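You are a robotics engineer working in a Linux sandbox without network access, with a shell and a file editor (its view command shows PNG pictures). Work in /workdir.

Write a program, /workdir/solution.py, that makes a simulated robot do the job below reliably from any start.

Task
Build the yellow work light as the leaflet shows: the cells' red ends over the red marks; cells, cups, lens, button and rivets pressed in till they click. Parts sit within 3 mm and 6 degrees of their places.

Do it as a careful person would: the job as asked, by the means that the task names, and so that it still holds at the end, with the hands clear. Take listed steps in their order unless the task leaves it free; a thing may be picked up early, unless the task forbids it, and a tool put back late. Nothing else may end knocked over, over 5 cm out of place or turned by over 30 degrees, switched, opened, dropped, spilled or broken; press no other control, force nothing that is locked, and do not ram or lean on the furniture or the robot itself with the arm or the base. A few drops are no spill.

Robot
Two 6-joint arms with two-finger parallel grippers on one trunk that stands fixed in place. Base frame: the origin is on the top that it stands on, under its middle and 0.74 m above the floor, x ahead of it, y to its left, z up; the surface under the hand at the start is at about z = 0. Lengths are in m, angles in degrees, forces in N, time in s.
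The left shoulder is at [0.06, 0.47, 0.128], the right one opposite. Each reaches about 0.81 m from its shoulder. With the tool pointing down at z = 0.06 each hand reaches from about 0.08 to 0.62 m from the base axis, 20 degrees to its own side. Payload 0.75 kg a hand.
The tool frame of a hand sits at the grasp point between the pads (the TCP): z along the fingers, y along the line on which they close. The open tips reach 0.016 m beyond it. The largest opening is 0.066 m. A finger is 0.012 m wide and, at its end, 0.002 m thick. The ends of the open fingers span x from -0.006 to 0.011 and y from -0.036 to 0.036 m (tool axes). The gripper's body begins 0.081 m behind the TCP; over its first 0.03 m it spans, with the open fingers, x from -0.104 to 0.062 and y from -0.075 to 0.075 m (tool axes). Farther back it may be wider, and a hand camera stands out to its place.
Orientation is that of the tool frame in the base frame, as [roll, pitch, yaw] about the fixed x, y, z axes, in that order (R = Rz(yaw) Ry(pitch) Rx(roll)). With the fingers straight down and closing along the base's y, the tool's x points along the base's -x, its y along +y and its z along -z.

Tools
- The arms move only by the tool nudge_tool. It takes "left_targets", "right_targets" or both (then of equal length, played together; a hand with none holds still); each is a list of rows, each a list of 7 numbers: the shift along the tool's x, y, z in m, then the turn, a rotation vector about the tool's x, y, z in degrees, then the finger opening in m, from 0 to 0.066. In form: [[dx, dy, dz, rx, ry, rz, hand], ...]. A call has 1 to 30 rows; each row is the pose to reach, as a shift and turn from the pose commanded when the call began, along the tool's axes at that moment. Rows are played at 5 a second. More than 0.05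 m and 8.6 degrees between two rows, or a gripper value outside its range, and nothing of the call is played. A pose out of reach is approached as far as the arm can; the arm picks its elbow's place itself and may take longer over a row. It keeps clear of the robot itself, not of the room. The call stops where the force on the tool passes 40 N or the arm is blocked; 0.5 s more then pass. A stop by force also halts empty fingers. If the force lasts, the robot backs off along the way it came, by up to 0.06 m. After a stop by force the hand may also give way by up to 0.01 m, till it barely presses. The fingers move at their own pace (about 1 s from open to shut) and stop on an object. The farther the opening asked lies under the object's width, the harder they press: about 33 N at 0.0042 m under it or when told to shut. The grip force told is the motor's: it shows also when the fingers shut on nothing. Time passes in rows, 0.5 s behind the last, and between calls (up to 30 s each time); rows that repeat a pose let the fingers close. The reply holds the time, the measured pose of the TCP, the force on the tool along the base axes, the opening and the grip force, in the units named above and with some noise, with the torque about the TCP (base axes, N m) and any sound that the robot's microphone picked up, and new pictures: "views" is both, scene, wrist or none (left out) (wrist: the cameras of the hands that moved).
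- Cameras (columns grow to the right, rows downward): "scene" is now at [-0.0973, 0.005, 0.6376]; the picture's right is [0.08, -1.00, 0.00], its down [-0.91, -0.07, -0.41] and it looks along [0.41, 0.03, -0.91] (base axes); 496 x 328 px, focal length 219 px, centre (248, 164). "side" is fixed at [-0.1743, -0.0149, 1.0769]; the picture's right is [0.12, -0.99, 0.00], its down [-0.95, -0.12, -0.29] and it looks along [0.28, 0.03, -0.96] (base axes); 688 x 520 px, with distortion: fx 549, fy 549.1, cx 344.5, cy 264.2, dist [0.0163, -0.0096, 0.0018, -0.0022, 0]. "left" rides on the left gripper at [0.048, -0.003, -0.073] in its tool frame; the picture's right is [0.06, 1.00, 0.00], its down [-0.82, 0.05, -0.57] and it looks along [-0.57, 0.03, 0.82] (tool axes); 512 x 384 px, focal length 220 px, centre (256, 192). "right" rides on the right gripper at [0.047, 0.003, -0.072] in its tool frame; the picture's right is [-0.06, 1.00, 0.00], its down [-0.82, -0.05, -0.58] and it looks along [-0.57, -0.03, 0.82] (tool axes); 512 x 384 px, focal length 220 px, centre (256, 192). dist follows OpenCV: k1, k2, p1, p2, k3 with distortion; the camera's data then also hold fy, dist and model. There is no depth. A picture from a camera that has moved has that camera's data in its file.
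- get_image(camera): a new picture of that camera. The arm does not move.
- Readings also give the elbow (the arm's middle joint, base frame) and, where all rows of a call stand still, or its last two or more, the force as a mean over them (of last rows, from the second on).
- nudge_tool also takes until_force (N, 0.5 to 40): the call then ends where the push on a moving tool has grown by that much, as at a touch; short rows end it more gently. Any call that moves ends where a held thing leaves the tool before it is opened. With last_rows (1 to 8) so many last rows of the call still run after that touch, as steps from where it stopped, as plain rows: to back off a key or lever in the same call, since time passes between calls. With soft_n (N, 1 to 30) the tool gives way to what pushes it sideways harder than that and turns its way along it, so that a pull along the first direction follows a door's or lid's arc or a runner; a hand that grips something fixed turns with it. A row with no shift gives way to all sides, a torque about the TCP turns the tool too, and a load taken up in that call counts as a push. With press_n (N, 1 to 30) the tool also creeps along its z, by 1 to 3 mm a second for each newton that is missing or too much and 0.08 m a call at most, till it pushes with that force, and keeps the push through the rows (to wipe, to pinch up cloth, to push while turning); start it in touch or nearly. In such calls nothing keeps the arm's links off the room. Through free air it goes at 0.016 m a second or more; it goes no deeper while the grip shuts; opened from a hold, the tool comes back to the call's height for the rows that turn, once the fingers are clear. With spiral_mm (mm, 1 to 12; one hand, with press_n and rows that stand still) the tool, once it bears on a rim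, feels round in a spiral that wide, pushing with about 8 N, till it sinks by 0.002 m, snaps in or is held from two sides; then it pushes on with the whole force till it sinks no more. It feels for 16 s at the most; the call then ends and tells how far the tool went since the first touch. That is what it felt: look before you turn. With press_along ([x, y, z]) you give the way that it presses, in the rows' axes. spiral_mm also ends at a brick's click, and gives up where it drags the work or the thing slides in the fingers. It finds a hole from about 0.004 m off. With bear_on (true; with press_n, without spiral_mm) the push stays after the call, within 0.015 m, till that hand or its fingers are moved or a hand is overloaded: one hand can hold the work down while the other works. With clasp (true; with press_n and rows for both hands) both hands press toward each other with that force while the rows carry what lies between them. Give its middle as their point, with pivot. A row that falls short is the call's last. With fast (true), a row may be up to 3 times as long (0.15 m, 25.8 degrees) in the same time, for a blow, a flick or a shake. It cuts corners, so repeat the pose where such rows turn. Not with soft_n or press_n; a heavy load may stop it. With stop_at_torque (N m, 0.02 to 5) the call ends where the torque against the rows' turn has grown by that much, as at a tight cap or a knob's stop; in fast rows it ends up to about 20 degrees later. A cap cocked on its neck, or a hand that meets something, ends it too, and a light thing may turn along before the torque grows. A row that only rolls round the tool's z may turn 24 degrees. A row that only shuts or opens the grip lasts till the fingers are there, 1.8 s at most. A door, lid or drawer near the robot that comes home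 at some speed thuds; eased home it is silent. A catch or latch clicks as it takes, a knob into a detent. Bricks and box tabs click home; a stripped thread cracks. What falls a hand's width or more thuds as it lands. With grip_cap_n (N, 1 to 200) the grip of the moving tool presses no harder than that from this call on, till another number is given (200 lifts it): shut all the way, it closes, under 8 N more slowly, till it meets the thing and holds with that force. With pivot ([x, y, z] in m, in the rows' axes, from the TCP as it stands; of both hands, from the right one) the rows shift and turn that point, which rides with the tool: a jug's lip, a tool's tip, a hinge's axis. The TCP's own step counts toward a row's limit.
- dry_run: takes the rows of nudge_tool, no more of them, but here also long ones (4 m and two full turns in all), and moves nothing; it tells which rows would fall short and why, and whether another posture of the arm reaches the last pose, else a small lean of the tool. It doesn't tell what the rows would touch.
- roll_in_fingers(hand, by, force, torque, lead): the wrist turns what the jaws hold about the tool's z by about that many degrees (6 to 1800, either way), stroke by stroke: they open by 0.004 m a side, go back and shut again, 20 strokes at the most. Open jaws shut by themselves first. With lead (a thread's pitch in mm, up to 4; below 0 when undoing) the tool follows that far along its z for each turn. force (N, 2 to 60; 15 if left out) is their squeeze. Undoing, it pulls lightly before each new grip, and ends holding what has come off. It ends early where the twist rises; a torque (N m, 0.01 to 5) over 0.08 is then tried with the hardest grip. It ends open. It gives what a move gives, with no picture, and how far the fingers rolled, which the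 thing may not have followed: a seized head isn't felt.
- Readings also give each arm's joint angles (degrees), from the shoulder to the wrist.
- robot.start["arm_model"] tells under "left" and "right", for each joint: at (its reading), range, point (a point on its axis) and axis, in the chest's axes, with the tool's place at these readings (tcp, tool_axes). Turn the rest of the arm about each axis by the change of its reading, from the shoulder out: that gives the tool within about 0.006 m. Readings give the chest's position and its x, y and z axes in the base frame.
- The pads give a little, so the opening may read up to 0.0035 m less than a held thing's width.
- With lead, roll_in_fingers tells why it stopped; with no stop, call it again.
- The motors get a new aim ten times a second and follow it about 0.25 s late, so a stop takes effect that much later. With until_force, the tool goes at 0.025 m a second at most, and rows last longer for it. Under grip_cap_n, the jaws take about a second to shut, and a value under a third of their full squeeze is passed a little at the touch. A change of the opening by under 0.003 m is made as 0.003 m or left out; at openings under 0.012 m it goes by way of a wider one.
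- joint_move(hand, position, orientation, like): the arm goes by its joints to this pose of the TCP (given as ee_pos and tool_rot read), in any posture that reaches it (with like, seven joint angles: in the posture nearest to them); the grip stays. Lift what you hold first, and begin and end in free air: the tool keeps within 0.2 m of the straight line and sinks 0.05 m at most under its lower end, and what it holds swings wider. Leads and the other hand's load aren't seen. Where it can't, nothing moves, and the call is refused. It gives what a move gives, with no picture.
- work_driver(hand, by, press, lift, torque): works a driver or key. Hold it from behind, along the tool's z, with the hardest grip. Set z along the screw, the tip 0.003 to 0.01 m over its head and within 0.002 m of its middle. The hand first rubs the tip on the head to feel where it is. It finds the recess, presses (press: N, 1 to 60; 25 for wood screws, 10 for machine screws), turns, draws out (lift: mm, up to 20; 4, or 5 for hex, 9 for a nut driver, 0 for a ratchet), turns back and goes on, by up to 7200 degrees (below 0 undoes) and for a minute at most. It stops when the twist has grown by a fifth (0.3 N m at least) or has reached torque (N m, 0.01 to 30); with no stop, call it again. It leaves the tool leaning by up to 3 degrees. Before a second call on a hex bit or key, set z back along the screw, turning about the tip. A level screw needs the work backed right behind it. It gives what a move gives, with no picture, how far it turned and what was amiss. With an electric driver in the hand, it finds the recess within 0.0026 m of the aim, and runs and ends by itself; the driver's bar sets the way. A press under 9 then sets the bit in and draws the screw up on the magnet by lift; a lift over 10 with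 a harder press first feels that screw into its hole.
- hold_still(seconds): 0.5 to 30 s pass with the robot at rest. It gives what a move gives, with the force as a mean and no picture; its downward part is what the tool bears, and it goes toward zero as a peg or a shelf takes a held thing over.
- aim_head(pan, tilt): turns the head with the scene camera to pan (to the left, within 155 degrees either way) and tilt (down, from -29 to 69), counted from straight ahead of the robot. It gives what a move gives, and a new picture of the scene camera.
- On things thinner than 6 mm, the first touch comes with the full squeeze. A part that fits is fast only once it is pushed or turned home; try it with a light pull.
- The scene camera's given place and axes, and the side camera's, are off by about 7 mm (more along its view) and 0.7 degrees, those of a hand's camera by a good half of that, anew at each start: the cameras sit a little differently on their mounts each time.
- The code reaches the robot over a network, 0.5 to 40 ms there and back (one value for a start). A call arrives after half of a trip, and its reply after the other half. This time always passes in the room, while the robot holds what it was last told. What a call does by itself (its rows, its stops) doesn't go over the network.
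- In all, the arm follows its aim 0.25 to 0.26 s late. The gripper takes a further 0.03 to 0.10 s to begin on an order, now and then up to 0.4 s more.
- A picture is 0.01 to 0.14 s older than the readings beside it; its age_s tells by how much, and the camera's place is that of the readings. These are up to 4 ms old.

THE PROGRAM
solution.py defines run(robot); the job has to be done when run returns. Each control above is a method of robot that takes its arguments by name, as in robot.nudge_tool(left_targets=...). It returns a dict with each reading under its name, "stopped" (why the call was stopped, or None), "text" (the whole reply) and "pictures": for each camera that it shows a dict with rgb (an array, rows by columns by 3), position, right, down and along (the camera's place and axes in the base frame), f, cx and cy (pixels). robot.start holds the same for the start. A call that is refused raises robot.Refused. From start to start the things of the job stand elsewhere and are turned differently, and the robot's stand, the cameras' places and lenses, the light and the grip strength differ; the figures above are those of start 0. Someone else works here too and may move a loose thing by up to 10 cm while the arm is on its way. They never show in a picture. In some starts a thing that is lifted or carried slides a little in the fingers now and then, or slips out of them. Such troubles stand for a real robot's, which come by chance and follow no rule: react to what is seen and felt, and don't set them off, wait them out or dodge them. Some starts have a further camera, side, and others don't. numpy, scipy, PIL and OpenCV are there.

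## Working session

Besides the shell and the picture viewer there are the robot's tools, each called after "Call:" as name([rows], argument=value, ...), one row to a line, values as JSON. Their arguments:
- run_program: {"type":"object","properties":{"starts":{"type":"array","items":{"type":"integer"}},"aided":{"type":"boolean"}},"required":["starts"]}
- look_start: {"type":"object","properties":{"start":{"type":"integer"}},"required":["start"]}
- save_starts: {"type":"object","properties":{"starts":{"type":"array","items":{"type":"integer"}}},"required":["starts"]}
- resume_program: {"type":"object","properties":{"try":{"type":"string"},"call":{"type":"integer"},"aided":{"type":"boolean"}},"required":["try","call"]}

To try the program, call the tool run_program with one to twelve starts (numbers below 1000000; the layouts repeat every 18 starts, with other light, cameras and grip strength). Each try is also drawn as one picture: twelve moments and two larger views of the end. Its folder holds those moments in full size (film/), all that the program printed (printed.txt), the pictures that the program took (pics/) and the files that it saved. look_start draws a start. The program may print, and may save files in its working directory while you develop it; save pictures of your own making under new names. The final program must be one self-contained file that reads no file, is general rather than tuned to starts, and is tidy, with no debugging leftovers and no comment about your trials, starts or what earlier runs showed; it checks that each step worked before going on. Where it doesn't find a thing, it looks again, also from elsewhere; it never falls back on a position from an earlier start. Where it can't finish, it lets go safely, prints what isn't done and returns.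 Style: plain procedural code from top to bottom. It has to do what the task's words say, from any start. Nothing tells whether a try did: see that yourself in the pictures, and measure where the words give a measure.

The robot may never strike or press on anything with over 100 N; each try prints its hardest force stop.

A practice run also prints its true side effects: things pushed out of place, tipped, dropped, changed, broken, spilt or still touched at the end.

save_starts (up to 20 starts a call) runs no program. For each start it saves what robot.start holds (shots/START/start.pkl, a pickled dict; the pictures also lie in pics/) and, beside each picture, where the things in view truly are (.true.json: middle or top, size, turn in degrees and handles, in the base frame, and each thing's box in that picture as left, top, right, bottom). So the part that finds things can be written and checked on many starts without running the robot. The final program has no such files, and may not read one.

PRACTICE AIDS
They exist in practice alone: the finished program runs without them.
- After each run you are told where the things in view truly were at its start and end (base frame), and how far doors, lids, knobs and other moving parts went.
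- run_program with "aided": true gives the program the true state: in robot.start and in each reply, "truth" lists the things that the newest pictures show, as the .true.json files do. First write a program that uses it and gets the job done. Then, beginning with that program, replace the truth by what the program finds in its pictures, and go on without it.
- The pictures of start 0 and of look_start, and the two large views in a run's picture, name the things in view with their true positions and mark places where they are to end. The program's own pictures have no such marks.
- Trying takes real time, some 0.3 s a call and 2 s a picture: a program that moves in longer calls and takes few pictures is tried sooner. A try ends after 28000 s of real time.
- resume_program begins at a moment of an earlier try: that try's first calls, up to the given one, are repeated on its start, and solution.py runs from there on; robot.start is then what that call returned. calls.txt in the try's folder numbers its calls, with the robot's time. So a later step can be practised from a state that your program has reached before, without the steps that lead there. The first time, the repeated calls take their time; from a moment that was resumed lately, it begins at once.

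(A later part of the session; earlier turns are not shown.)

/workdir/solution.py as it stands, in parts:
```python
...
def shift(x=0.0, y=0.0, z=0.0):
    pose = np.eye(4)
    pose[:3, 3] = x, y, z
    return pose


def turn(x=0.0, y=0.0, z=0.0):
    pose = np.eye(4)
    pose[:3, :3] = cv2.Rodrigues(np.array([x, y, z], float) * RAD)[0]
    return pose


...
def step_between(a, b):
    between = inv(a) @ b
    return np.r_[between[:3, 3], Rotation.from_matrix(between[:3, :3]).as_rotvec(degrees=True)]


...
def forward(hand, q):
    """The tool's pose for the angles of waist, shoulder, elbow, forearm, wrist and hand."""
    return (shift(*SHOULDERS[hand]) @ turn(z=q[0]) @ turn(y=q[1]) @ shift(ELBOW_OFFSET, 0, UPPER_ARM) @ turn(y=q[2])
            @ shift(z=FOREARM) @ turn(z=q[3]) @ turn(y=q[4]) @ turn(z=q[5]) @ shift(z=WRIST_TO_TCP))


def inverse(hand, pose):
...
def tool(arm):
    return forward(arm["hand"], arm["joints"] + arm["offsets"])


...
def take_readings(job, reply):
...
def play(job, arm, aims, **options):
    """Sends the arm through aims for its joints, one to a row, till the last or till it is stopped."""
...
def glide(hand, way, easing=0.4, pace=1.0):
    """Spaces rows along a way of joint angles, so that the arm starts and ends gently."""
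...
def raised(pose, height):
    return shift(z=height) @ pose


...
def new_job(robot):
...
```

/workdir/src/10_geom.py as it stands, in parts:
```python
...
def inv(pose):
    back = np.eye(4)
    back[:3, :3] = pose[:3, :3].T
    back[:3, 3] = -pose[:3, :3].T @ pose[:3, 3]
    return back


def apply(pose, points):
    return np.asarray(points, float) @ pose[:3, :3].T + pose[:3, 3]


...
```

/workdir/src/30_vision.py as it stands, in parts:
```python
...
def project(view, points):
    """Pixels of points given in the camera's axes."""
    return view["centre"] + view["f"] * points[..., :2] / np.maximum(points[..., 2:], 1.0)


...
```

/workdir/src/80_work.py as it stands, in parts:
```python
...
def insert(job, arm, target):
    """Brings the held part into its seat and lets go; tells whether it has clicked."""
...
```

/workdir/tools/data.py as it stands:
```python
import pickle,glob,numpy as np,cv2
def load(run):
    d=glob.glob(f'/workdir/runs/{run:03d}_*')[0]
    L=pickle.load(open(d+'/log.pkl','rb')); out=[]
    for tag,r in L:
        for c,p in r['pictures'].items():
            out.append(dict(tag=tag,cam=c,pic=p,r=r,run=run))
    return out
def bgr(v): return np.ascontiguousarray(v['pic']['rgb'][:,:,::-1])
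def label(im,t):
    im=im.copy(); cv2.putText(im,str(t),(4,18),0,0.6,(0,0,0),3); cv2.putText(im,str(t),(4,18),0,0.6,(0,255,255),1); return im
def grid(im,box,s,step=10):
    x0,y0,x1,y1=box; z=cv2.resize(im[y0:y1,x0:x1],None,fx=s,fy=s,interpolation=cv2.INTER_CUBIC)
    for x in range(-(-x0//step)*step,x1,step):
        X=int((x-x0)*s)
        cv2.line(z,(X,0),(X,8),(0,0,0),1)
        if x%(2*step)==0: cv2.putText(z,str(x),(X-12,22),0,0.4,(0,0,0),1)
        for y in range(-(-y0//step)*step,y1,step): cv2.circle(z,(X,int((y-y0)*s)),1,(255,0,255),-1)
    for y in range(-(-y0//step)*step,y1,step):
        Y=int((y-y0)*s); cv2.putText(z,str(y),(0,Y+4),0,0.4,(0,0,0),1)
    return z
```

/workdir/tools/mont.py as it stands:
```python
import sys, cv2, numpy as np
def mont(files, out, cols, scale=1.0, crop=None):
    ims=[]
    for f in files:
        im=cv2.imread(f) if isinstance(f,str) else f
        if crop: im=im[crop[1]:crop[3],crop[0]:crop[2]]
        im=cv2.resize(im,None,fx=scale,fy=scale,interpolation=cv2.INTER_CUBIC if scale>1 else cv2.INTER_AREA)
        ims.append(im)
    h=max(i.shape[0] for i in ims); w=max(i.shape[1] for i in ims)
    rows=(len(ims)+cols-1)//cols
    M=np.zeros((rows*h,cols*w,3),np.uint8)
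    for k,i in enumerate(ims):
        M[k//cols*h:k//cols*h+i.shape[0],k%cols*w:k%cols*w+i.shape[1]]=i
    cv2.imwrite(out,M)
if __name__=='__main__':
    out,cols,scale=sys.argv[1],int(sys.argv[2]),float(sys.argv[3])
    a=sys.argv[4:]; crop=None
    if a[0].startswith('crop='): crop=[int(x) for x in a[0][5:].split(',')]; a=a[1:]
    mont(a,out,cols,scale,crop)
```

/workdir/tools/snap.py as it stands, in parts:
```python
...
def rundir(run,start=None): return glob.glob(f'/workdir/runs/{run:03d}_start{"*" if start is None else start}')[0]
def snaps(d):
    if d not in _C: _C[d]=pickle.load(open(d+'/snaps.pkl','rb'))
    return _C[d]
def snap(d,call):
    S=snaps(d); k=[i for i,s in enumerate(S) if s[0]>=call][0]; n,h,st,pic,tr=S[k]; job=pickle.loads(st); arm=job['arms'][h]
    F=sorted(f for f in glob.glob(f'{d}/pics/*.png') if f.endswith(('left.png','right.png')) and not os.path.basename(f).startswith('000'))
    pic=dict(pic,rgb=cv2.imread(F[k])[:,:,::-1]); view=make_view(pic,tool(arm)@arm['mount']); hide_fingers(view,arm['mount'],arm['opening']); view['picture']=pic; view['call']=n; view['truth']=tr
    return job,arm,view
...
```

```bash
mkdir -p /workdir/exp && cd /workdir && cat > exp/servo.py <<'EOF'
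np.set_printoptions(precision=2, suppress=True, linewidth=220)
FINE = np.array([0.03, 0.03, 0.03, 0.06, 0.06, 0.1])
def creep(job, arm, target, rows):
    start = arm["joints"]; way = target - start
    side = np.sign(way) * (abs(way) > FINE)
    trim = np.where(side > 0, arm["edges"][1], np.where(side < 0, arm["edges"][0], arm["aim"] - start - way))
    parts = 1 - (1 - np.arange(rows + 1) / rows) ** 2
    r = play(job, arm, [start + trim + way * p for p in parts])
    seen = arm["aim"] - arm["joints"]
    stuck = abs(arm["joints"] - start) < 0.015
    for j in range(6):
        if side[j]:
            arm["edges"][int(side[j] > 0), j] = seen[j] + 0.08 * side[j] * stuck[j]
    return way, arm["joints"] - start, seen
def run(robot):
    job = new_job(robot)
    rng = np.random.default_rng(1)
    out = open('log.txt', 'w')
    for hand, arm in job["arms"].items():
        s = 1 if hand == "left" else -1
        arm["edges"] = np.array([[-0.25, -1.2, -0.5, -0.3, -0.3, -0.3], [0.25, 0.4, 0.4, 0.3, 0.3, 0.3]])
        for spot in ((280, 20 * s, 150), (300, 250 * s, 150)):
            goal = shift(*spot) @ turn(y=180)
            play(job, arm, glide(hand, [arm["aim"], inverse(hand, raised(goal, 30))], 0.6) + glide(hand, [inverse(hand, raised(goal, 30)), inverse(hand, goal)], 0.3))
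            print('POSE', hand, spot, arm["joints"], arm["aim"] - arm["joints"], file=out)
            for k, move in enumerate([(0, 0, 0), (0, 0, -8), (1.5, 0, 0), (0, 0, -8), (0, 0, 8), (0, 1.5, 0), (0, 0, -15), (-2, -2, 5), (0, 0, -5)]):
                goal = shift(*move) @ goal
                for it in range(5):
                    size = np.linalg.norm(step_between(goal, tool(arm))[:3])
                    way, did, seen = creep(job, arm, inverse(hand, goal), 2 + int(size / 3))
                    miss = tool(arm)[:3, 3] - goal[:3, 3]
                    print(move, it, 'want', way, 'did', did, 'trim', seen, 'miss', miss, 'F', arm["force"], file=out)
                    if np.linalg.norm(miss) < 0.4: break
            q0 = arm["joints"]; take_readings(job, robot.hold_still(seconds=3)); print('creep in 3 s', arm["joints"] - q0, file=out)
        P = forward(hand, arm["aim"]); q0 = arm["joints"]
        r = take_readings(job, robot.joint_move(hand=hand, position=(P[:3, 3] / 1000).tolist(), orientation=Rotation.from_matrix(P[:3, :3]).as_euler('xyz', degrees=True).tolist()))
        print('joint_move', r['time'], arm["joints"] - q0, arm["aim"] - arm["joints"], r['text'][-200:], file=out)
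        home = shift(290, 480 * s, 260) @ turn(y=180)
        play(job, arm, glide(hand, [arm["aim"], inverse(hand, home)], 0.8))
    out.close()
EOF
cat src/[0-8]*.py exp/servo.py > solution.py
```

```text
(no output)
```

Call:
run_program(starts=[23,32], aided=true)

```text
start 23: the program ran to its end; ended at 233 s after 176 calls; force stops 0; side effects: none; picture: runs/015_start23/film.png
truly, at the start (base frame, m): work light back middle [0.293, 0.061, 0.022], turned -94.0 degrees; switch board middle [0.197, 0.463, 0.012], turned -99.0 degrees; lamp strip middle [0.147, 0.064, 0.006], turned -96.0 degrees; work light front middle [0.389, -0.186, 0.017], turned -103.0 degrees; lithium cell middle [0.208, 0.153, 0.009], turned -89.0 degrees; lithium cell middle [0.377, 0.212, 0.009], turned -35.0 degrees; beam cup middle [0.182, -0.161, 0.008], turned -24.0 degrees; beam cup middle [0.518, -0.264, 0.008], turned -129.0 degrees; beam cup middle [0.208, -0.295, 0.008], turned 109.0 degrees; beam cup middle [0.283, -0.097, 0.008], turned -121.0 degrees; bar lens middle [0.4, 0.021, 0.006], turned 54.0 degrees; rubber button middle [0.474, 0.35, 0.009], turned 174.0 degrees; push rivet middle [0.085, 0.093, 0.006], turned 127.0 degrees; push rivet middle [0.423, 0.142, 0.006], turned -15.0 degrees; push rivet middle [0.441, 0.21, 0.006], turned -60.0 degrees; push rivet middle [0.121, 0.277, 0.006], turned -104.0 degrees
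truly, at the end (base frame, m): work light back middle [0.293, 0.061, 0.022], turned -94.0 degrees; switch board middle [0.197, 0.463, 0.012], turned -99.0 degrees; lamp strip middle [0.147, 0.064, 0.006], turned -96.0 degrees; work light front middle [0.389, -0.186, 0.017], turned -103.0 degrees; lithium cell middle [0.208, 0.153, 0.009], turned -89.0 degrees; lithium cell middle [0.377, 0.212, 0.009], turned -35.0 degrees; beam cup middle [0.182, -0.161, 0.008], turned -24.0 degrees; beam cup middle [0.518, -0.264, 0.008], turned -129.0 degrees; beam cup middle [0.208, -0.295, 0.008], turned 109.0 degrees; beam cup middle [0.283, -0.097, 0.008], turned -121.0 degrees; bar lens middle [0.4, 0.021, 0.006], turned 54.0 degrees; rubber button middle [0.474, 0.35, 0.009], turned 174.0 degrees; push rivet middle [0.085, 0.093, 0.006], turned 127.0 degrees; push rivet middle [0.423, 0.142, 0.006], turned -15.0 degrees; push rivet middle [0.441, 0.21, 0.006], turned -60.0 degrees; push rivet middle [0.121, 0.277, 0.006], turned -104.0 degrees

start 32: the program ran to its end; ended at 247 s after 185 calls; force stops 0; side effects: none; picture: runs/015_start32/film.png
truly, at the start (base frame, m): work light back middle [0.18, 0.036, 0.022], turned 156.0 degrees; switch board middle [0.434, -0.072, 0.012], turned -84.0 degrees; lamp strip middle [0.067, -0.089, 0.006], turned -175.0 degrees; work light front middle [0.434, -0.365, 0.017], turned -1.0 degrees; lithium cell middle [0.218, 0.43, 0.009], turned -155.0 degrees; lithium cell middle [0.059, 0.191, 0.009], turned -63.0 degrees; beam cup middle [0.268, -0.31, 0.008], turned 106.0 degrees; beam cup middle [0.188, -0.111, 0.008], turned -28.0 degrees; beam cup middle [0.267, -0.228, 0.008], turned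 152.0 degrees; beam cup middle [0.213, -0.351, 0.008], turned 17.0 degrees; bar lens middle [0.329, -0.146, 0.006], turned 179.0 degrees; rubber button middle [0.276, 0.157, 0.009], turned -123.0 degrees; push rivet middle [0.323, 0.136, 0.006], turned 13.0 degrees; push rivet middle [0.191, 0.224, 0.012], turned -94.0 degrees; push rivet middle [0.417, 0.05, 0.006], turned 28.0 degrees; push rivet middle [0.396, 0.265, 0.006], turned 124.0 degrees
truly, at the end (base frame, m): work light back middle [0.18, 0.036, 0.022], turned 156.0 degrees; switch board middle [0.434, -0.072, 0.012], turned -84.0 degrees; lamp strip middle [0.067, -0.089, 0.006], turned -175.0 degrees; work light front middle [0.434, -0.365, 0.017], turned -1.0 degrees; lithium cell middle [0.218, 0.43, 0.009], turned -155.0 degrees; lithium cell middle [0.059, 0.191, 0.009], turned -63.0 degrees; beam cup middle [0.268, -0.31, 0.008], turned 106.0 degrees; beam cup middle [0.188, -0.111, 0.008], turned -28.0 degrees; beam cup middle [0.267, -0.228, 0.008], turned 152.0 degrees; beam cup middle [0.213, -0.351, 0.008], turned 17.0 degrees; bar lens middle [0.329, -0.146, 0.006], turned 179.0 degrees; rubber button middle [0.276, 0.157, 0.009], turned -123.0 degrees; push rivet middle [0.323, 0.136, 0.006], turned 13.0 degrees; push rivet middle [0.191, 0.224, 0.012], turned -94.0 degrees; push rivet middle [0.417, 0.05, 0.006], turned 28.0 degrees; push rivet middle [0.396, 0.265, 0.006], turned 124.0 degrees
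```

```bash
cd /workdir && sed 's/  */ /g; s/\[ /[/g' runs/015_start23/log.txt | cut -c1-190 | head -48
```

```text
POSE left (280, 20, 150) [-63.93 29.79 61.3 0.27 88.78 -63.93] [-0.02 0.08 0.52 -0.27 -0.46 -0.02]
(0, 0, 0) 0 want [-0.02 0.08 0.52 -0.27 -0.46 -0.02] did [-0.07 0.12 0.49 0.04 -0.52 -0.08] trim [0.05 0.36 0.43 -0.61 -0.25 0.06] miss [0.7 0. -0.2] F [0.6 -1.2 4.8]
(0, 0, 0) 1 want [0.05 -0.04 0.03 -0.31 0.05 0.06] did [0.04 0.01 0.04 -0.54 0.21 0.05] trim [0.27 -1.25 0.39 -0.39 -0.46 0.01] miss [-1.1 0.1 -0.5] F [3.2 -8.6 -1.3]
(0, 0, 0) 2 want [0.02 -0.05 -0.01 0.23 -0.16 0.01] did [0.09 -0.11 -0.09 0.72 -0.16 0.07] trim [0.18 -1.28 0.48 -0.19 -0.25 -0.06] miss [2.2 0.8 0.9] F [9.5 -17.2 2.7]
(0, 0, 0) 3 want [-0.07 0.06 0.08 -0.49 -0. -0.06] did [-0.44 0.17 0.24 -0.63 -0.1 0.08] trim [0.12 0.25 0.27 -0.25 -0.15 -0.14] miss [-3.4 -1.4 -1.8] F [-0.5 0.8 3.2]
(0, 0, 0) 4 want [0.37 -0.11 -0.16 0.14 0.09 -0.14] did [0.54 0. -0.75 0.14 0.57 -0.06] trim [0.09 -1.39 0.09 -0.19 -0.18 -0.37] miss [1.6 0.2 2.1] F [1. -2.8 -5.8]
(0, 0, -8) 0 want [-0.17 -0.03 1.99 0. -1.95 -0.07] did [0.01 -0.24 1.72 -0.04 -1.79 0.01] trim [-0.07 -1.27 0.54 -0.15 -0.41 -0.39] miss [1.5 0.3 3.2] F [8.7 -17.6 2.5]
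(0, 0, -8) 1 want [-0.19 0.21 0.27 0.04 -0.16 -0.09] did [-0.29 -0.02 0.61 0.27 -0.5 -0.31] trim [-0.04 0.48 0.19 -0.42 -0.07 -0.08] miss [-0.2 0.1 0.2] F [-1.4 1.9 1.8]
(1.5, 0, 0) 0 want [0.26 0.38 -0.6 -0.23 0.44 0.37] did [0.09 0.56 -0.25 -0.1 0.18 -0. ] trim [0.26 0.3 -0.26 -0.38 0.08 0.68] miss [-1.1 -0.1 -3.4] F [-6.6 13.9 -3.9]
(1.5, 0, 0) 1 want [0.17 -0.18 -0.35 -0.13 0.26 0.38] did [0.15 -0.03 -1.01 0. 0.81 0.75] trim [0.29 -1.42 0.39 -0.52 -0.47 0.39] miss [0.5 -0.4 2.1] F [1.5 -3.1 -4.4]
(1.5, 0, 0) 2 want [0.02 -0.15 0.66 -0.13 -0.55 -0.37] did [0.08 -0.19 0.17 -0.36 -0.25 -0.4 ] trim [0.21 -1.38 0.68 -0.38 -0.38 -0.34] miss [0.1 -0.8 2.9] F [5.6 -12.1 -1.3]
(1.5, 0, 0) 3 want [-0.06 0.04 0.49 0.22 -0.3 0.03] did [-0.11 0.02 0.78 0.36 -0.54 -0.42] trim [0. 0.32 0.39 -0.33 -0.14 0.08] miss [-0.1 0.3 -1.4] F [-0.5 -1. 4.2]
(1.5, 0, 0) 4 want [0.05 0.02 -0.3 -0.13 0.23 0.46] did [0.12 0.29 0. -0.18 0.01 0.63] trim [0.21 0.02 0.09 -0.33 -0.24 0.21] miss [0.3 0.5 -4. ] F [-3.1 6.2 -0.7]
(0, 0, -8) 0 want [-0.07 -0.15 1.02 0.05 -1.23 -0.18] did [0.03 -0.06 0.69 -0.04 -0.95 -0.46] trim [-0.1 -1.47 0.71 -0.29 -0.42 -0.06] miss [0.7 0. 0.9] F [10.2 -17.8 2. ]
(0, 0, -8) 1 want [-0.11 -0.09 0.33 0.09 -0.28 0.29] did [-0.14 -0.02 0.03 0.04 0.08 0.06] trim [-0.08 -1.54 1.01 -0.28 -0.78 0.43] miss [-0.4 -0.1 0.9] F [8.1 -17.5 2.2]
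(0, 0, -8) 2 want [0.03 -0.07 0.29 0.05 -0.36 0.22] did [-0. -0.31 0.73 -0.04 -0.73 0.3 ] trim [-0.07 -1.31 0.57 -0.24 -0.4 0.36] miss [-0.7 0.1 -0.2] F [7.1 -14.3 1. ]
(0, 0, -8) 3 want [0.03 0.23 -0.43 0.09 0.38 -0.08] did [-0.01 0.11 0.06 0.09 -0.22 0.18] trim [0.26 0.44 -0.48 -0.28 0.43 0.18] miss [-0.3 -0.3 -1.5] F [-6.2 11.7 -2.4]
(0, 0, -8) 4 want [0.05 0.12 -0.49 -0. 0.59 -0.25] did [0.28 0.19 -0.45 0.09 0.66 -0.13] trim [0.11 0.37 -0.52 -0.37 0.36 -0.18] miss [1.9 1.4 -0.8] F [-7.2 12.4 -3.3]
(0, 0, 8) 0 want [-0.23 -0.19 -1.37 -0.09 1.38 -0.12] did [-0.21 -0.07 -1.87 -0.04 1.85 -0.21] trim [-0.09 -1.43 -0.02 -0.37 -0.12 -0.1 ] miss [0.4 -0.1 1.6] F [1. -1.4 -5. ]
(0, 0, 8) 1 want [-0.02 -0.12 0.51 -0.04 -0.48 0.08] did [-0.04 -0.14 0.54 -0.04 -0.49 -0.04] trim [-0.06 -1.41 0.54 -0.33 -0.39 -0.06] miss [-0.2 -0. 0. ] F [8.8 -17. 3.4]
(0, 1.5, 0) 0 want [0.1 -0.3 0.5 0. -0.2 0.2] did [-0. -0.26 0.34 -0.04 -0.17 0.4 ] trim [0.21 -1.44 0.7 -0.28 -0.42 0.15] miss [-0.7 -0.9 0.5] F [6. -13.9 -0.5]
(0, 1.5, 0) 1 want [0.1 -0.04 0.16 0.04 -0.03 -0.2 ] did [0.2 -0.03 0.07 0. -0.04 -0.1 ] trim [0.19 -1.45 0.78 -0.28 -0.38 -0.2 ] miss [0.8 -0. 0.4] F [8. -15.6 1.3]
(0, 1.5, 0) 2 want [-0.1 -0. 0.08 0.04 0.01 -0.1 ] did [-0.09 -0.04 0.05 0. -0.01 -0.19] trim [-0.1 -1.41 0.81 -0.29 -0.37 -0.11] miss [-0. -0.2 0.5] F [7.3 -15.6 1.6]
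(0, 1.5, 0) 3 want [-0.01 0.04 0.03 0.04 0.02 0.09] did [-0.01 0.16 0.59 -0. -0.31 -0.01] trim [-0.09 0.25 0.25 -0.28 -0.06 -0.1 ] miss [-0.6 0.8 -4. ] F [-1.9 4.7 2.1]
(0, 1.5, 0) 4 want [0. -0.12 -0.56 0.05 0.33 0.1 ] did [-0.11 -0.36 -0.38 0.14 0.11 -0.12] trim [0.02 -1.21 -0.2 -0.42 0.1 0.02] miss [-0.6 -0.3 1.1] F [1.6 -1.7 -5.7]
(0, 0, -15) 0 want [0.11 0.52 2.22 -0.09 -2.47 0.22] did [0.02 0.66 1.69 0.05 -2.49 0.02] trim [0.28 0.1 0.78 -0.51 -0.4 0.36] miss [0.7 -2.1 1.5] F [-0.4 -0.9 5.1]
(0, 0, -15) 1 want [0.09 -0.15 0.53 -0.14 0.01 0.2 ] did [0.01 -0.06 0.97 -0.01 -0.24 0.01] trim [0.36 -1.3 0.35 -0.64 -0.17 0.55] miss [-0.6 0.7 -3. ] F [7.9 -17.4 1. ]
(0, 0, -15) 2 want [0.08 -0.08 -0.43 -0.13 0.25 0.19] did [0.34 -0.11 -0.75 -0.54 0.46 0.49] trim [0.18 -1.27 0.12 -0.32 -0.11 0.33] miss [1. -0.1 1.9] F [4.4 -9.3 -1.1]
(0, 0, -15) 3 want [-0.26 0.03 0.31 0.4 -0.21 -0.3 ] did [-0.37 -0.03 0.19 0.32 -0.42 -0.4 ] trim [0.01 -1.24 0.48 -0.19 -0.19 -0.01] miss [-0.6 -1.7 1.2] F [2.2 -2.5 -3.7]
(0, 0, -15) 4 want [0.11 0.06 0.13 0.09 0.22 0.1 ] did [0.12 -0.06 0.32 0.18 -0.12 0.1 ] trim [0.17 0.23 0.29 -0.29 0.22 0.34] miss [0.5 -0.2 0.1] F [-0.9 0.7 2.5]
(-2, -2, 5) 0 want [-0.31 0.23 -1.32 -0.09 1.36 -0.3 ] did [-0.18 0.13 -0.72 -0.05 1.17 -0.08] trim [-0.12 0.32 -0.48 -0.36 0.41 -0.23] miss [0.4 2.1 -2.3] F [-5. 11.6 -3.6]
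(-2, -2, 5) 1 want [-0.13 0.09 -0.6 -0.04 0.19 -0.23] did [-0.14 0.2 -0.9 -0.04 0.6 -0.14] trim [-0.11 0.22 -0.19 -0.32 0. -0.32] miss [-0.2 0.2 0.6] F [-6.4 13.8 -3.5]
(-2, -2, 5) 2 want [0.01 -0.11 0.29 0. -0.41 -0.09] did [-0.04 -0.09 0.15 0. -0.28 -0.04] trim [-0.07 -1.29 0.44 -0.32 -0.32 -0.29] miss [-0.3 -0.3 0.6] F [7.5 -16.3 1.4]
(-2, -2, 5) 3 want [0.05 -0.02 0.15 0. -0.13 -0.05] did [0.05 -0. -0.03 -0. 0.03 -0.15] trim [0.17 -1.28 0.62 -0.32 -0.48 -0.14] miss [0.1 -0.1 0.8] F [4.8 -10.2 -1.6]
(-2, -2, 5) 4 want [-0.01 -0.02 0.18 0. -0.16 0.09] did [-0.03 -0.06 0.08 0.09 -0.06 -0.14] trim [0.2 -1.23 0.72 -0.41 -0.58 0. ] miss [0.1 -0. 0.9] F [6.7 -13.9 1.9]
(0, 0, -5) 0 want [0.03 0.15 0.88 -0.09 -0.99 0.23] did [0.02 0.27 0.73 -0.13 -1.05 0.04] trim [0.17 0.1 0.86 -0.32 -0.51 0.53] miss [0.2 -0.8 -0.3] F [0.5 -0.8 4.8]
(0, 0, -5) 1 want [0. -0.12 0.14 0.04 0.07 0.2 ] did [-0.03 0.04 0.48 0.08 0.11 0.26] trim [0.21 -1.45 0.53 -0.4 -0.04 0.47] miss [-0.8 1.3 -3.1] F [8. -16.6 0.8]
(0, 0, -5) 2 want [0.03 -0.16 -0.33 -0.04 -0.05 -0.06] did [-0.01 -0.32 -0.26 -0.04 0.05 0.19] trim [0.21 -1.28 -0.26 -0.36 -0.1 0.28] miss [-0.6 0.4 1.1] F [2.9 -6.6 -3. ]
(0, 0, -5) 3 want [0.04 0.17 -0.07 0. -0.1 -0.26] did [0.02 0.13 -0.45 -0.04 -0.44 -0.28] trim [0.31 0.13 0.12 -0.33 -0.17 -0.3 ] miss [0.9 -2.6 2.3] F [-5. 9.4 -1.7]
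(0, 0, -5) 4 want [0.02 0.03 0.38 0.04 0.35 0.02] did [0.06 0.16 0.27 0.04 0.33 -0.25] trim [0.25 0.01 0.64 -0.36 -0.03 -0.06] miss [0.5 -0.3 -0.5] F [1.8 -3.6 2.6]
creep in 3 s [0.01 -0. 0.2 -0.05 -0.06 0.02]
POSE left (300, 250, 150) [-42.64 -4.71 109.88 -0.1 74.2 -42.72] [0.13 0.43 0.25 0.1 -0.04 0.21]
(0, 0, 0) 0 want [0.13 0.43 0.25 0.1 -0.04 0.21] did [0.38 0.06 0.78 -0.19 -0.2 0.53] trim [0.07 0.38 0.1 0.01 0.15 0.15] miss [-1.4 1.8 -0.6] F [2.8 -2.4 2.9]
(0, 0, 0) 1 want [-0.24 0.37 -0.54 0.29 0.15 -0.32] did [-0.19 0.19 0.09 -0. -0.28 -0.19] trim [-0.16 0.56 -0.5 0.3 0.4 -0.44] miss [-1.7 0.6 -2.1] F [-5.5 5.6 -0.3]
(0, 0, 0) 2 want [-0.05 0.18 -0.63 0.29 0.43 -0.13] did [-0.03 0.1 -0.52 0.44 0.27 -0.25] trim [-0.17 0.65 -0.6 0.24 0.55 -0.31] miss [0.4 0.4 -0. ] F [-5.6 4.6 -3.5]
(0, 0, 0) 3 want [-0.02 0.09 -0.1 -0.14 0.16 0.12] did [-0.2 0.19 -0.23 -0.21 0.41 -0.04] trim [0.03 0.55 -0.48 -0.25 0.31 0.32] miss [-1. -0.8 0.1] F [-4.6 3.6 -1.2]
(0, 0, 0) 4 want [0.18 -0.1 0.13 0.06 -0.25 0.17] did [0.07 -1. 0.14 0.15 -0.63 0.54] trim [0.19 -0.37 0.09 0.16 0.22 -0.05] miss [0.4 -0.9 5.1] F [6.6 -8.1 2.3]
(0, 0, -8) 0 want [0.12 1.34 1.09 -0.08 -1.15 -0.37] did [0.05 1.21 1.05 -0.31 -1.05 -0.47] trim [0.25 0.68 0.13 -0.03 0.12 -0.21] miss [-0.9 -0.7 0.9] F [-0.3 -0.3 3.9]
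```

```bash
cd /workdir && grep -hE "joint_move|creep in|POSE" -A0 runs/015_start*/log.txt | sed 's/  */ /g; s/\[ /[/g' | cut -c1-200 | grep -v '^--'; python3 - <<'EOF'
import re,numpy as np
np.set_printoptions(precision=2,suppress=True,linewidth=200)
for f in ('23','32'):
    rows=[];pose=None;D={}
    for l in open(f'/workdir/runs/015_start{f}/log.txt'):
        if l.startswith('POSE'): pose=l[5:30]
        m=re.findall(r'\[([^\]]*)\]',l)
        if 'want' in l: D.setdefault(pose,[]).append([np.array(x.split(),float) for x in m])
    for p,R in D.items():
        want,did,trim=(np.array([r[i] for r in R]) for i in range(3))
        print(f,p,'n',len(R),'median miss',np.median([np.linalg.norm(r[3][:2]) for r in R]).round(2))
        for s in (1,-1):
            print('   ',s,' '.join('%5.2f±%.2f'%(trim[k,j].mean(),trim[k,j].std()) if k.sum()>1 else '     -    ' for j in range(6) for k in [(did[:,j]*s>0.15)&(want[:,j]*s>0.1)]))
EOF
```

```text
POSE left (280, 20, 150) [-63.93 29.79 61.3 0.27 88.78 -63.93] [-0.02 0.08 0.52 -0.27 -0.46 -0.02]
creep in 3 s [0.01 -0. 0.2 -0.05 -0.06 0.02]
POSE left (300, 250, 150) [-42.64 -4.71 109.88 -0.1 74.2 -42.72] [0.13 0.43 0.25 0.1 -0.04 0.21]
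creep in 3 s [-0.03 0.09 -0.08 -0.08 -0.07 -0.01]
joint_move 117.0 [0.08 0.54 -0.02 -0.05 -0.02 0.1 ] [0.11 -0.04 -0.57 0.06 0.23 0.11] 0.0, 66.8, -0.3, 102.5, 50.7]
POSE right (280, -20, 150) [63.91 30.03 61.04 -0.14 88.75 63.81] [0.03 -0.17 0.78 0.14 -0.43 0.13]
creep in 3 s [0.04 -0.03 0.09 -0.09 -0.1 0.05]
POSE right (300, -250, 150) [42.7 -4.79 109.75 0.02 74.48 42.59] [-0.19 0.51 0.38 -0.02 -0.32 -0.08]
creep in 3 s [0.01 -0.12 0.12 -0. 0. 0.01]
joint_move 230.9 [0. 0.04 0.32 -0.24 -0.02 -0.21] [0.16 -0.58 -0.11 -0.28 0.18 0.27] 0.0, 113.9, -0.1, 69.7, 42.4]
POSE left (280, 20, 150) [-63.7 30.87 61.36 -0.05 88.58 -63.89] [-0.25 -1. 0.46 0.05 -0.26 -0.06]
creep in 3 s [0.01 -0.09 0.14 -0. -0.05 0.01]
POSE left (300, 250, 150) [-42.19 -5.07 110.24 -0.56 73.93 -42.34] [-0.32 0.78 -0.11 0.56 0.22 -0.17]
creep in 3 s [0.01 0.02 0.14 -0. -0.16 0.01]
joint_move 116.8 [-0.53 0.92 0.12 0.49 -0.06 -0.79] [-0.09 -0.19 -0.17 0.09 0.14 0.2 ] , 0.0, 79.4, 0.1, 90.9, 15.1]
POSE right (280, -20, 150) [64.01 30.39 61.12 -0.76 88.9 64.03] [-0.06 -0.52 0.7 0.76 -0.59 -0.08]
creep in 3 s [-0. -0.07 0.04 0.04 -0.06 -0.01]
POSE right (300, -250, 150) [42.9 -4.73 110.01 -0.42 74.13 43.01] [-0.39 0.44 0.11 0.42 0.02 -0.5 ]
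creep in 3 s [-0.01 0.04 0.04 -0. -0.08 -0.01]
joint_move 244.9 [-0.34 0.21 0.4 0.51 -0.22 -0.62] [-0.1 -0.07 -0.18 0.09 0.01 -0.25] 7, 0.0, 113.6, 0.6, 69.8, 41.8]
23 left (280, 20, 150) [-63. n 39 median miss 0.72
    1      -      0.22±0.12  0.54±0.18 -0.24±0.07  0.02±0.26  0.32±0.11
    -1 -0.06±0.05 -1.33±0.09 -0.13±0.27 -0.33±0.05 -0.33±0.12 -0.16±0.13
23 left (300, 250, 150) [-42 n 45 median miss 0.85
    1  0.10±0.03  0.54±0.09  0.16±0.10  0.20±0.07  0.43±0.07  0.17±0.15
    -1 -0.12±0.06 -0.45±0.08 -0.53±0.14 -0.01±0.17 -0.01±0.19 -0.16±0.17
23 right (280, -20, 150) [63 n 45 median miss 0.95
    1  0.14±0.04  0.27±0.10  0.45±0.25  0.21±0.09 -0.02±0.23  0.01±0.08
    -1 -0.22±0.08 -1.23±0.09 -0.20±0.17 -0.01±0.16 -0.22±0.23 -0.27±0.12
23 right (300, -250, 150) [  n 35 median miss 0.78
    1  0.16±0.10  0.63±0.09  0.13±0.13 -0.13±0.06  0.19±0.16  0.10±0.12
    -1 -0.18±0.08 -0.49±0.10 -0.70±0.07 -0.33±0.10 -0.01±0.13 -0.12±0.18
32 left (280, 20, 150) [-63. n 43 median miss 0.72
    1      -      0.58±0.10  0.10±0.22  0.15±0.03  0.25±0.17  0.14±0.12
    -1 -0.18±0.03 -0.93±0.12 -0.64±0.23 -0.10±0.10 -0.03±0.20 -0.17±0.15
32 left (300, 250, 150) [-42 n 41 median miss 0.86
    1 -0.09±0.09  0.81±0.11  0.05±0.14  0.61±0.09  0.38±0.12 -0.33±0.21
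    -1 -0.39±0.13 -0.25±0.10 -0.80±0.12  0.36±0.12  0.09±0.19 -0.57±0.20
32 right (280, -20, 150) [64 n 45 median miss 1.2
    1 -0.05±0.01 -0.04±0.14  0.30±0.33  0.98±0.19  0.10±0.17 -0.08±0.11
    -1 -0.33±0.07 -1.62±0.14 -0.35±0.26  0.70±0.12 -0.20±0.24 -0.35±0.14
32 right (300, -250, 150) [  n 44 median miss 0.91
    1 -0.20±0.09  0.36±0.16  0.15±0.12  0.64±0.05  0.42±0.12 -0.46±0.14
    -1 -0.39±0.13 -0.57±0.08 -0.58±0.10  0.50±0.07 -0.04±0.17 -0.62±0.16
```

```bash
cd /workdir && grep -E "inspect|stock|site|TROUBLE|STEP" runs/014_start18/trace.txt | cut -c1-250 | head -30; grep -B3 "inspect cup False" runs/014_start18/trace.txt | cut -c1-200; grep -E "inspect|stock|site|TROUBLE|STEP" runs/014_start32/trace.txt | cut -c1-250 | head -30
```

```text
  3     8  stock leaf [483.3 -36.5  -1.5] back(313,-36) front(359,-292) stand(247,241) strip(282,-372) lens(420,110) cell(86,138) cell(156,42) button(377,220) switch(165,150) cup(45,-251) cup(183,-346) cup(455,-352) cup(418,-111) rivet(331,325) rivet
 19    50  site [238. -36.  15.] [(38, 'cell', False)]
 21    56  inspect cell True
 21    56  site [238. -36.  15.] [(39, 'cell', True)]
 52   122 STEP 0 cell
 54   127  inspect cell True
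 75   162 STEP 1 cell
 77   166  inspect cell True
 97   198 STEP 2 switch
 99   203  inspect switch True
115   229 STEP 3 strip
118   236  inspect strip True
181   427 STEP 4 cup
183   432  inspect cup True
224   491 STEP 5 cup
228   499  inspect cup False
228   499 STEP 5 cup
230   504  inspect cup True
319   624 STEP 6 cup
321   630  inspect cup True
327   641 TROUBLE the fingers did not get round the cup
327   641 STEP 6 cup
331   647  inspect cup False
331   647 STEP 6 cup
333   652  stock leaf [486.7 -32.9  -1.5] back(238,-44) front(370,-292) stand(250,244) lens(423,114) button(381,223) rivet(335,329) rivet(86,347) rivet(325,156) rivet(309,144) cup(266,173) cup(266,213) 0.1s
337   659  inspect cup False
337   659 STEP 6 cup
341   664  inspect cup False
341   664 STEP 6 cup
343   669  stock leaf [486.7 -32.9  -1.5] back(238,-44) front(370,-292) stand(250,244) lens(424,117) button(375,225) rivet(335,329) rivet(86,347) rivet(318,156) rivet(302,143) cup(228,213) cup(226,173) 0.1s
226   496   fit cup r28 s0.23 n12 step [-9.9 -7.1  0.   0.   0.   0. ] at [  38.7 -254.3    0.     0. ] 0.0s
228   499   fit cup r28 s0.29 n12 step [-10.6 -10.9  -0.   -0.   -0.    0. ] at [  38.1 -258.1   -0.     0. ] 0.0s
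228   499   fit cup r28 s0.29 n12 step [-10.6 -10.9  -0.   -0.   -0.    0. ] at [  38.1 -258.1   -0.     0. ] 0.0s
228   499  inspect cup False
--
327   641 STEP 6 cup
329   644   fit cup r28 s0.37 n20 step [-0.6  0.2  0.1  0.   0.   2.5] at [ 418.7 -107.5   -0.     8.9] 0.0s
331   647   fit cup r28 s0.28 n12 step [ 4.7 -2.9  0.1  0.   0.   0. ] at [ 424.3 -110.     0.     6.4] 0.0s
331   647  inspect cup False
--
337   659   fit cup r28 s0.23 n8 step [ 0.   3.7  6.  -0.  -0.   0. ] at [266.3 176.9   6.    0. ] 0.0s
337   659   fit cup r28 s0.14 n6 step [-0.1 -7.7  6.  -0.  -0.   0. ] at [266.2 205.3   6.    0. ] 0.0s
337   659   fit button r28 s0.76 n19 step [-5.1  2.  -0.  -0.  -0.   2.2] at [375.5 225.2  -0.    2.2] 0.0s
337   659  inspect cup False
--
339   662   fit cup r28 s0.19 n11 step [-0.5  0.5  6.  -0.  -0.  -0. ] at [265.7 173.7   6.   -0. ] 0.0s
341   664   fit cup r28 s0.22 n9 step [-0.5  0.2  6.  -0.  -0.   0. ] at [265.8 173.4   6.    0. ] 0.0s
341   664   fit cup r28 s0.22 n9 step [-0.5  0.2  6.  -0.  -0.   0. ] at [265.8 173.4   6.    0. ] 0.0s
341   664  inspect cup False
--
347   676   fit cup r28 s0.13 n3 step [  0.1 -16.8   6.   -0.    0.    0. ] at [228.6 196.2   6.    0. ] 0.0s
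347   676   fit cup r28 s0.13 n3 step [  0.1 -16.8   6.   -0.    0.    0. ] at [228.6 196.2   6.    0. ] 0.0s
347   676   fit cup r28 s0.10 n3 step [-11.7   4.7   6.   -0.    0.   -0. ] at [214.8 177.9   6.   -0. ] 0.0s
347   676  inspect cup False
--
349   679   fit cup r28 s0.04 n3 step [ 0.7 11.7  6.  -0.   0.  -0. ] at [227.2 184.9   6.   -0. ] 0.0s
351   681   fit cup r28 s0.07 n2 step [ 5.4 11.2  6.  -0.  -0.   0. ] at [231.9 184.4   6.    0. ] 0.0s
351   681   fit cup r28 s0.07 n2 step [ 5.4 11.2  6.  -0.  -0.   0. ] at [231.9 184.4   6.    0. ] 0.0s
351   681  inspect cup False
  3     8  stock leaf [503.5   6.1   0. ] back(183,42) front(432,-369) stand(235,295) strip(68,-86) lens(336,-144) cell(60,202) cell(227,449) button(283,166) switch(436,-68) cup(220,-358) cup(276,-314) cup(193,-109) cup(274,-233) rivet(199,245) rivet
 19    54  site [238.  36. 165.] []
 51   123 STEP 0 cell
 54   132  inspect cell True
 79   174 STEP 1 cell
 82   181  inspect cell True
106   221 STEP 2 switch
110   233  inspect switch True
117   246 TROUBLE the fingers did not get round the switch
117   246 STEP 2 switch
119   250  inspect switch True
126   264 TROUBLE the fingers did not get round the switch
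126   264 STEP 2 switch
128   267  inspect switch True
133   276 TROUBLE the fingers did not get round the switch
133   276 STEP 2 switch
135   280  inspect switch True
141   291 TROUBLE the fingers did not get round the switch
141   291 STEP 2 switch
143   294  inspect switch True
149   306 TROUBLE the fingers did not get round the switch
149   306 STEP 2 switch
151   310  inspect switch True
157   322 TROUBLE the fingers did not get round the switch
```

```bash
cd /workdir && H=300 python3 tools/snap.py 14 18 1.5 226 228 329 331 && sed -n '/STEP 6 cup/,/^331/p' runs/014_start18/trace.txt | cut -c1-200 | head -14; sed -n '/STEP 2 switch/,/^126/p' runs/014_start32/trace.txt | cut -c1-200 | head -14
```

```text
319   624 STEP 6 cup
321   630   fit cup r28 s0.62 n33 step [-1.3  0.1 -0.1 -0.   0.  -1.1] at [ 419.6 -107.7   -0.1   -1.1] 0.0s
321   630  inspect cup True
321   630  plan cup cost 1.0 right open 41 tool [ 420.6 -104.4   23.4  180.    -0.  -106.1] -> [ 240.1  -41.4   49.8 -179.9    0.  -134.2] 0.1s
323   634   fit cup r6 s0.85 n56 step [-0.3  0.  -0.1 -0.  -0.   7.5] at [ 419.3 -107.7   -0.1    6.4] 0.0s
325   639   align 2 from [-2.7  2.6 -7.1 -0.2  1.1 -7.2] to [-1.5  0.9 -1.8  0.2  0.3  0.2] trim [-10 -33  56 -55 -19  29]
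326   640   lower miss [-0.4  1.   3.8  0.4  0.   0.2] F [0.6 1.6 4.5]
327   641 TROUBLE the fingers did not get round the cup
327   641 STEP 6 cup
329   644   fit cup r28 s0.37 n20 step [-0.6  0.2  0.1  0.   0.   2.5] at [ 418.7 -107.5   -0.     8.9] 0.0s
331   647   fit cup r28 s0.28 n12 step [ 4.7 -2.9  0.1  0.   0.   0. ] at [ 424.3 -110.     0.     6.4] 0.0s
331   647 STEP 6 cup
333   652  stock leaf [486.7 -32.9  -1.5] back(238,-44) front(370,-292) stand(250,244) lens(423,114) button(381,223) rivet(335,329) rivet(86,347) rivet(325,156) rivet(309,144) cup(266,173) cup(266,213
335   656   fit cup r28 s0.11 n7 step [-0.8  8.9  6.  -0.  -0.   0. ] at [265.5 221.9   6.    0. ] 0.0s
106   221 STEP 2 switch
110   233   fit switch r28 s0.93 n128 step [-2.9 -1.3  0.1 -0.1 -0.1 95. ] at [431.9 -72.3   0.1  95. ] 0.2s
110   233   fit rivet r28 s0.83 n22 step [ -0.1 -12.1  17.9 -39.9  -0.    0. ] at [411.2  55.1  -0.1 -39.9] 0.1s
110   233  inspect switch True
110   233  plan switch cost 1.0 right open 27 tool [ 431.6  -68.9   23.1 -179.9   -0.   -85. ] -> [163.7  59.6  44.6 180.   -0.  -15.2] 0.0s
112   237   fit switch r6 s0.91 n107 step [-0.  -0.3 -0.4  0.1 -0.1  0.2] at [432.2 -72.3  -0.3  95.2] 0.0s
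115   244   align 3 from [-1.8 -1.6 -7.5 -1.   0.3 -0.4] to [ 0.7 -0.3  1.4 -0.  -0.2 -0.1] trim [-12 -36  -3  69  -7 -22]
116   245   lower miss [ 0.8  2.3  8.5  0.7 -0.4 -0.2] F [1.9 2.4 4.3]
117   246 TROUBLE the fingers did not get round the switch
117   246 STEP 2 switch
119   250   fit switch r28 s0.95 n154 step [ -0.2   0.2   0.3   0.1  -0.  179.9] at [432.  -72.5  -0.  -84.9] 0.2s
119   250  inspect switch True
119   250  plan switch cost 1.0 right open 27 tool [431.7 -69.   23.  180.   -0.  -84.9] -> [163.7  59.6  44.6 180.   -0.  -15.2] 0.0s
121   254   fit switch r6 s0.91 n108 step [-0.   0.2 -0.4 -0.   0.1  0.1] at [432.2 -72.5  -0.4 -84.7] 0.0s
```

View /workdir/v/a.png

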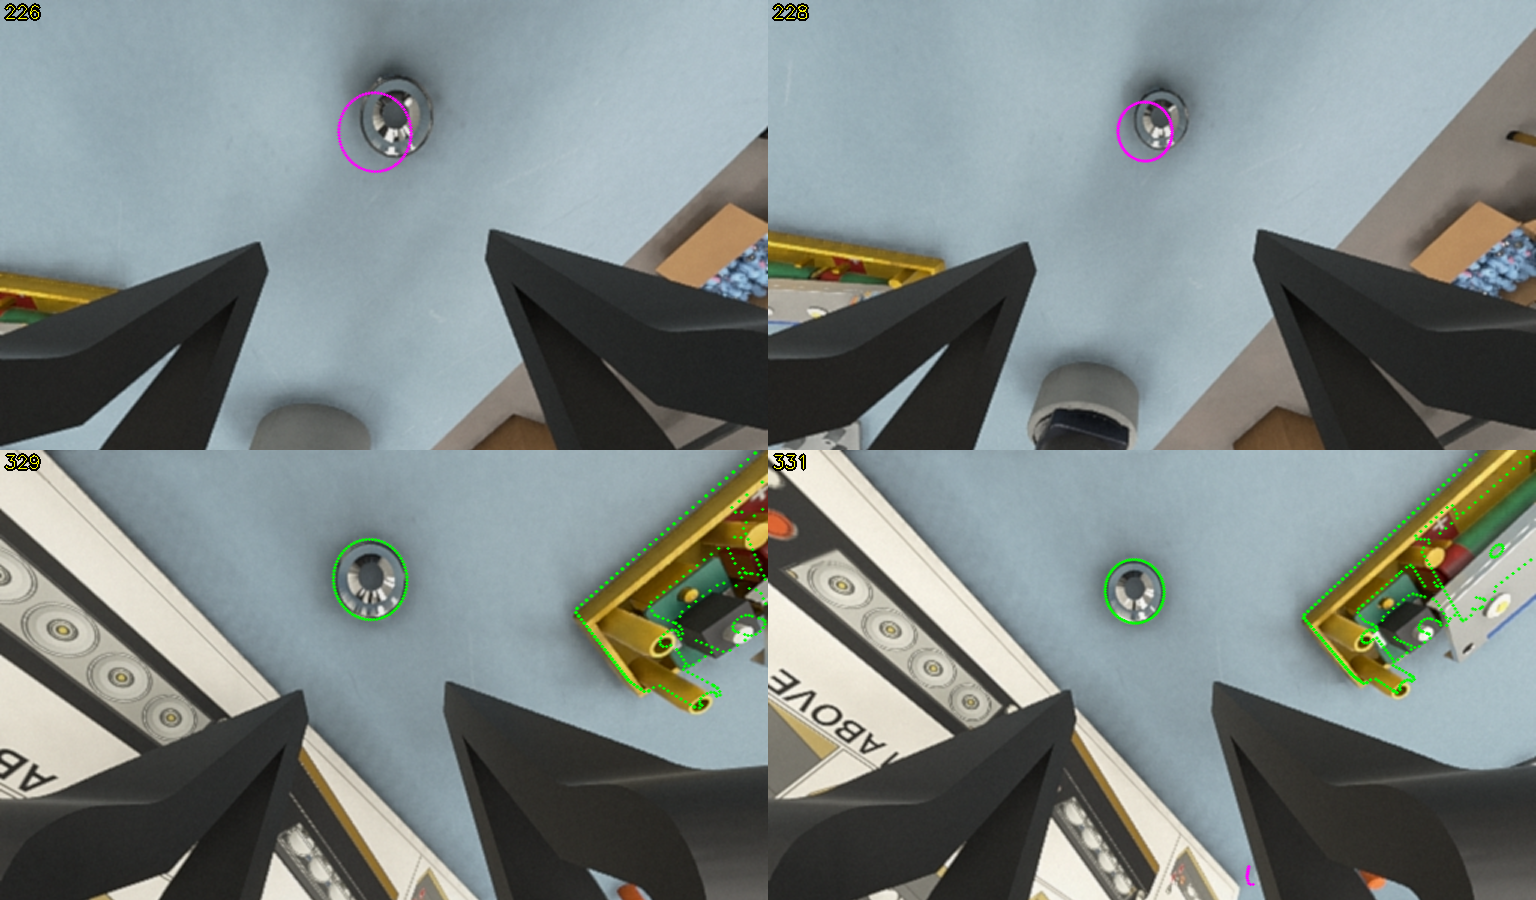

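```bash
cd /workdir && cat > tools/cups.py <<'EOF'
import sys; sys.path.insert(0,'/workdir/tools')
from snap import *
def cases():
    for st in (18,23):
        d=rundir(14,st)
        for n,h,state,pic,tr in snaps(d):
            job=pickle.loads(state); arm=job['arms'][h]; cam=tool(arm)@arm['mount']
            for i,t in enumerate(job['things']):
                if t['kind']=='cup':
                    p=apply(inv(cam),t['pose'][:3,3])
                    if np.linalg.norm(p)<240 and p[2]>40 and abs(p[0]/p[2])<0.9 and -0.8<p[1]/p[2]<0.1: yield d,n,i
if __name__=='__main__':
    ims=[]; C=list(cases()); print(len(C))
    for d,n,i in C[::max(1,len(C)//24)][:24]:
        job,arm,view=snap(d,n); t=job['things'][i]; c=project(view,apply(inv(view['pose'])@t['pose'],(0,0,12))); r=24*220/np.linalg.norm(t['pose'][:3,3]-view['pose'][:3,3])*1.1
        im=cv2.getRectSubPix(np.ascontiguousarray(view['picture']['rgb'][:,:,::-1]),(int(2*r),int(2*r)),tuple(map(float,c)))
        ims.append(label(cv2.resize(im,(250,250),interpolation=cv2.INTER_CUBIC),f'{n} {"H" if t is arm["held"] else ""}'))
    mont(ims,'/workdir/v/a.png',6)
EOF
python3 tools/cups.py
```

```text
84
```

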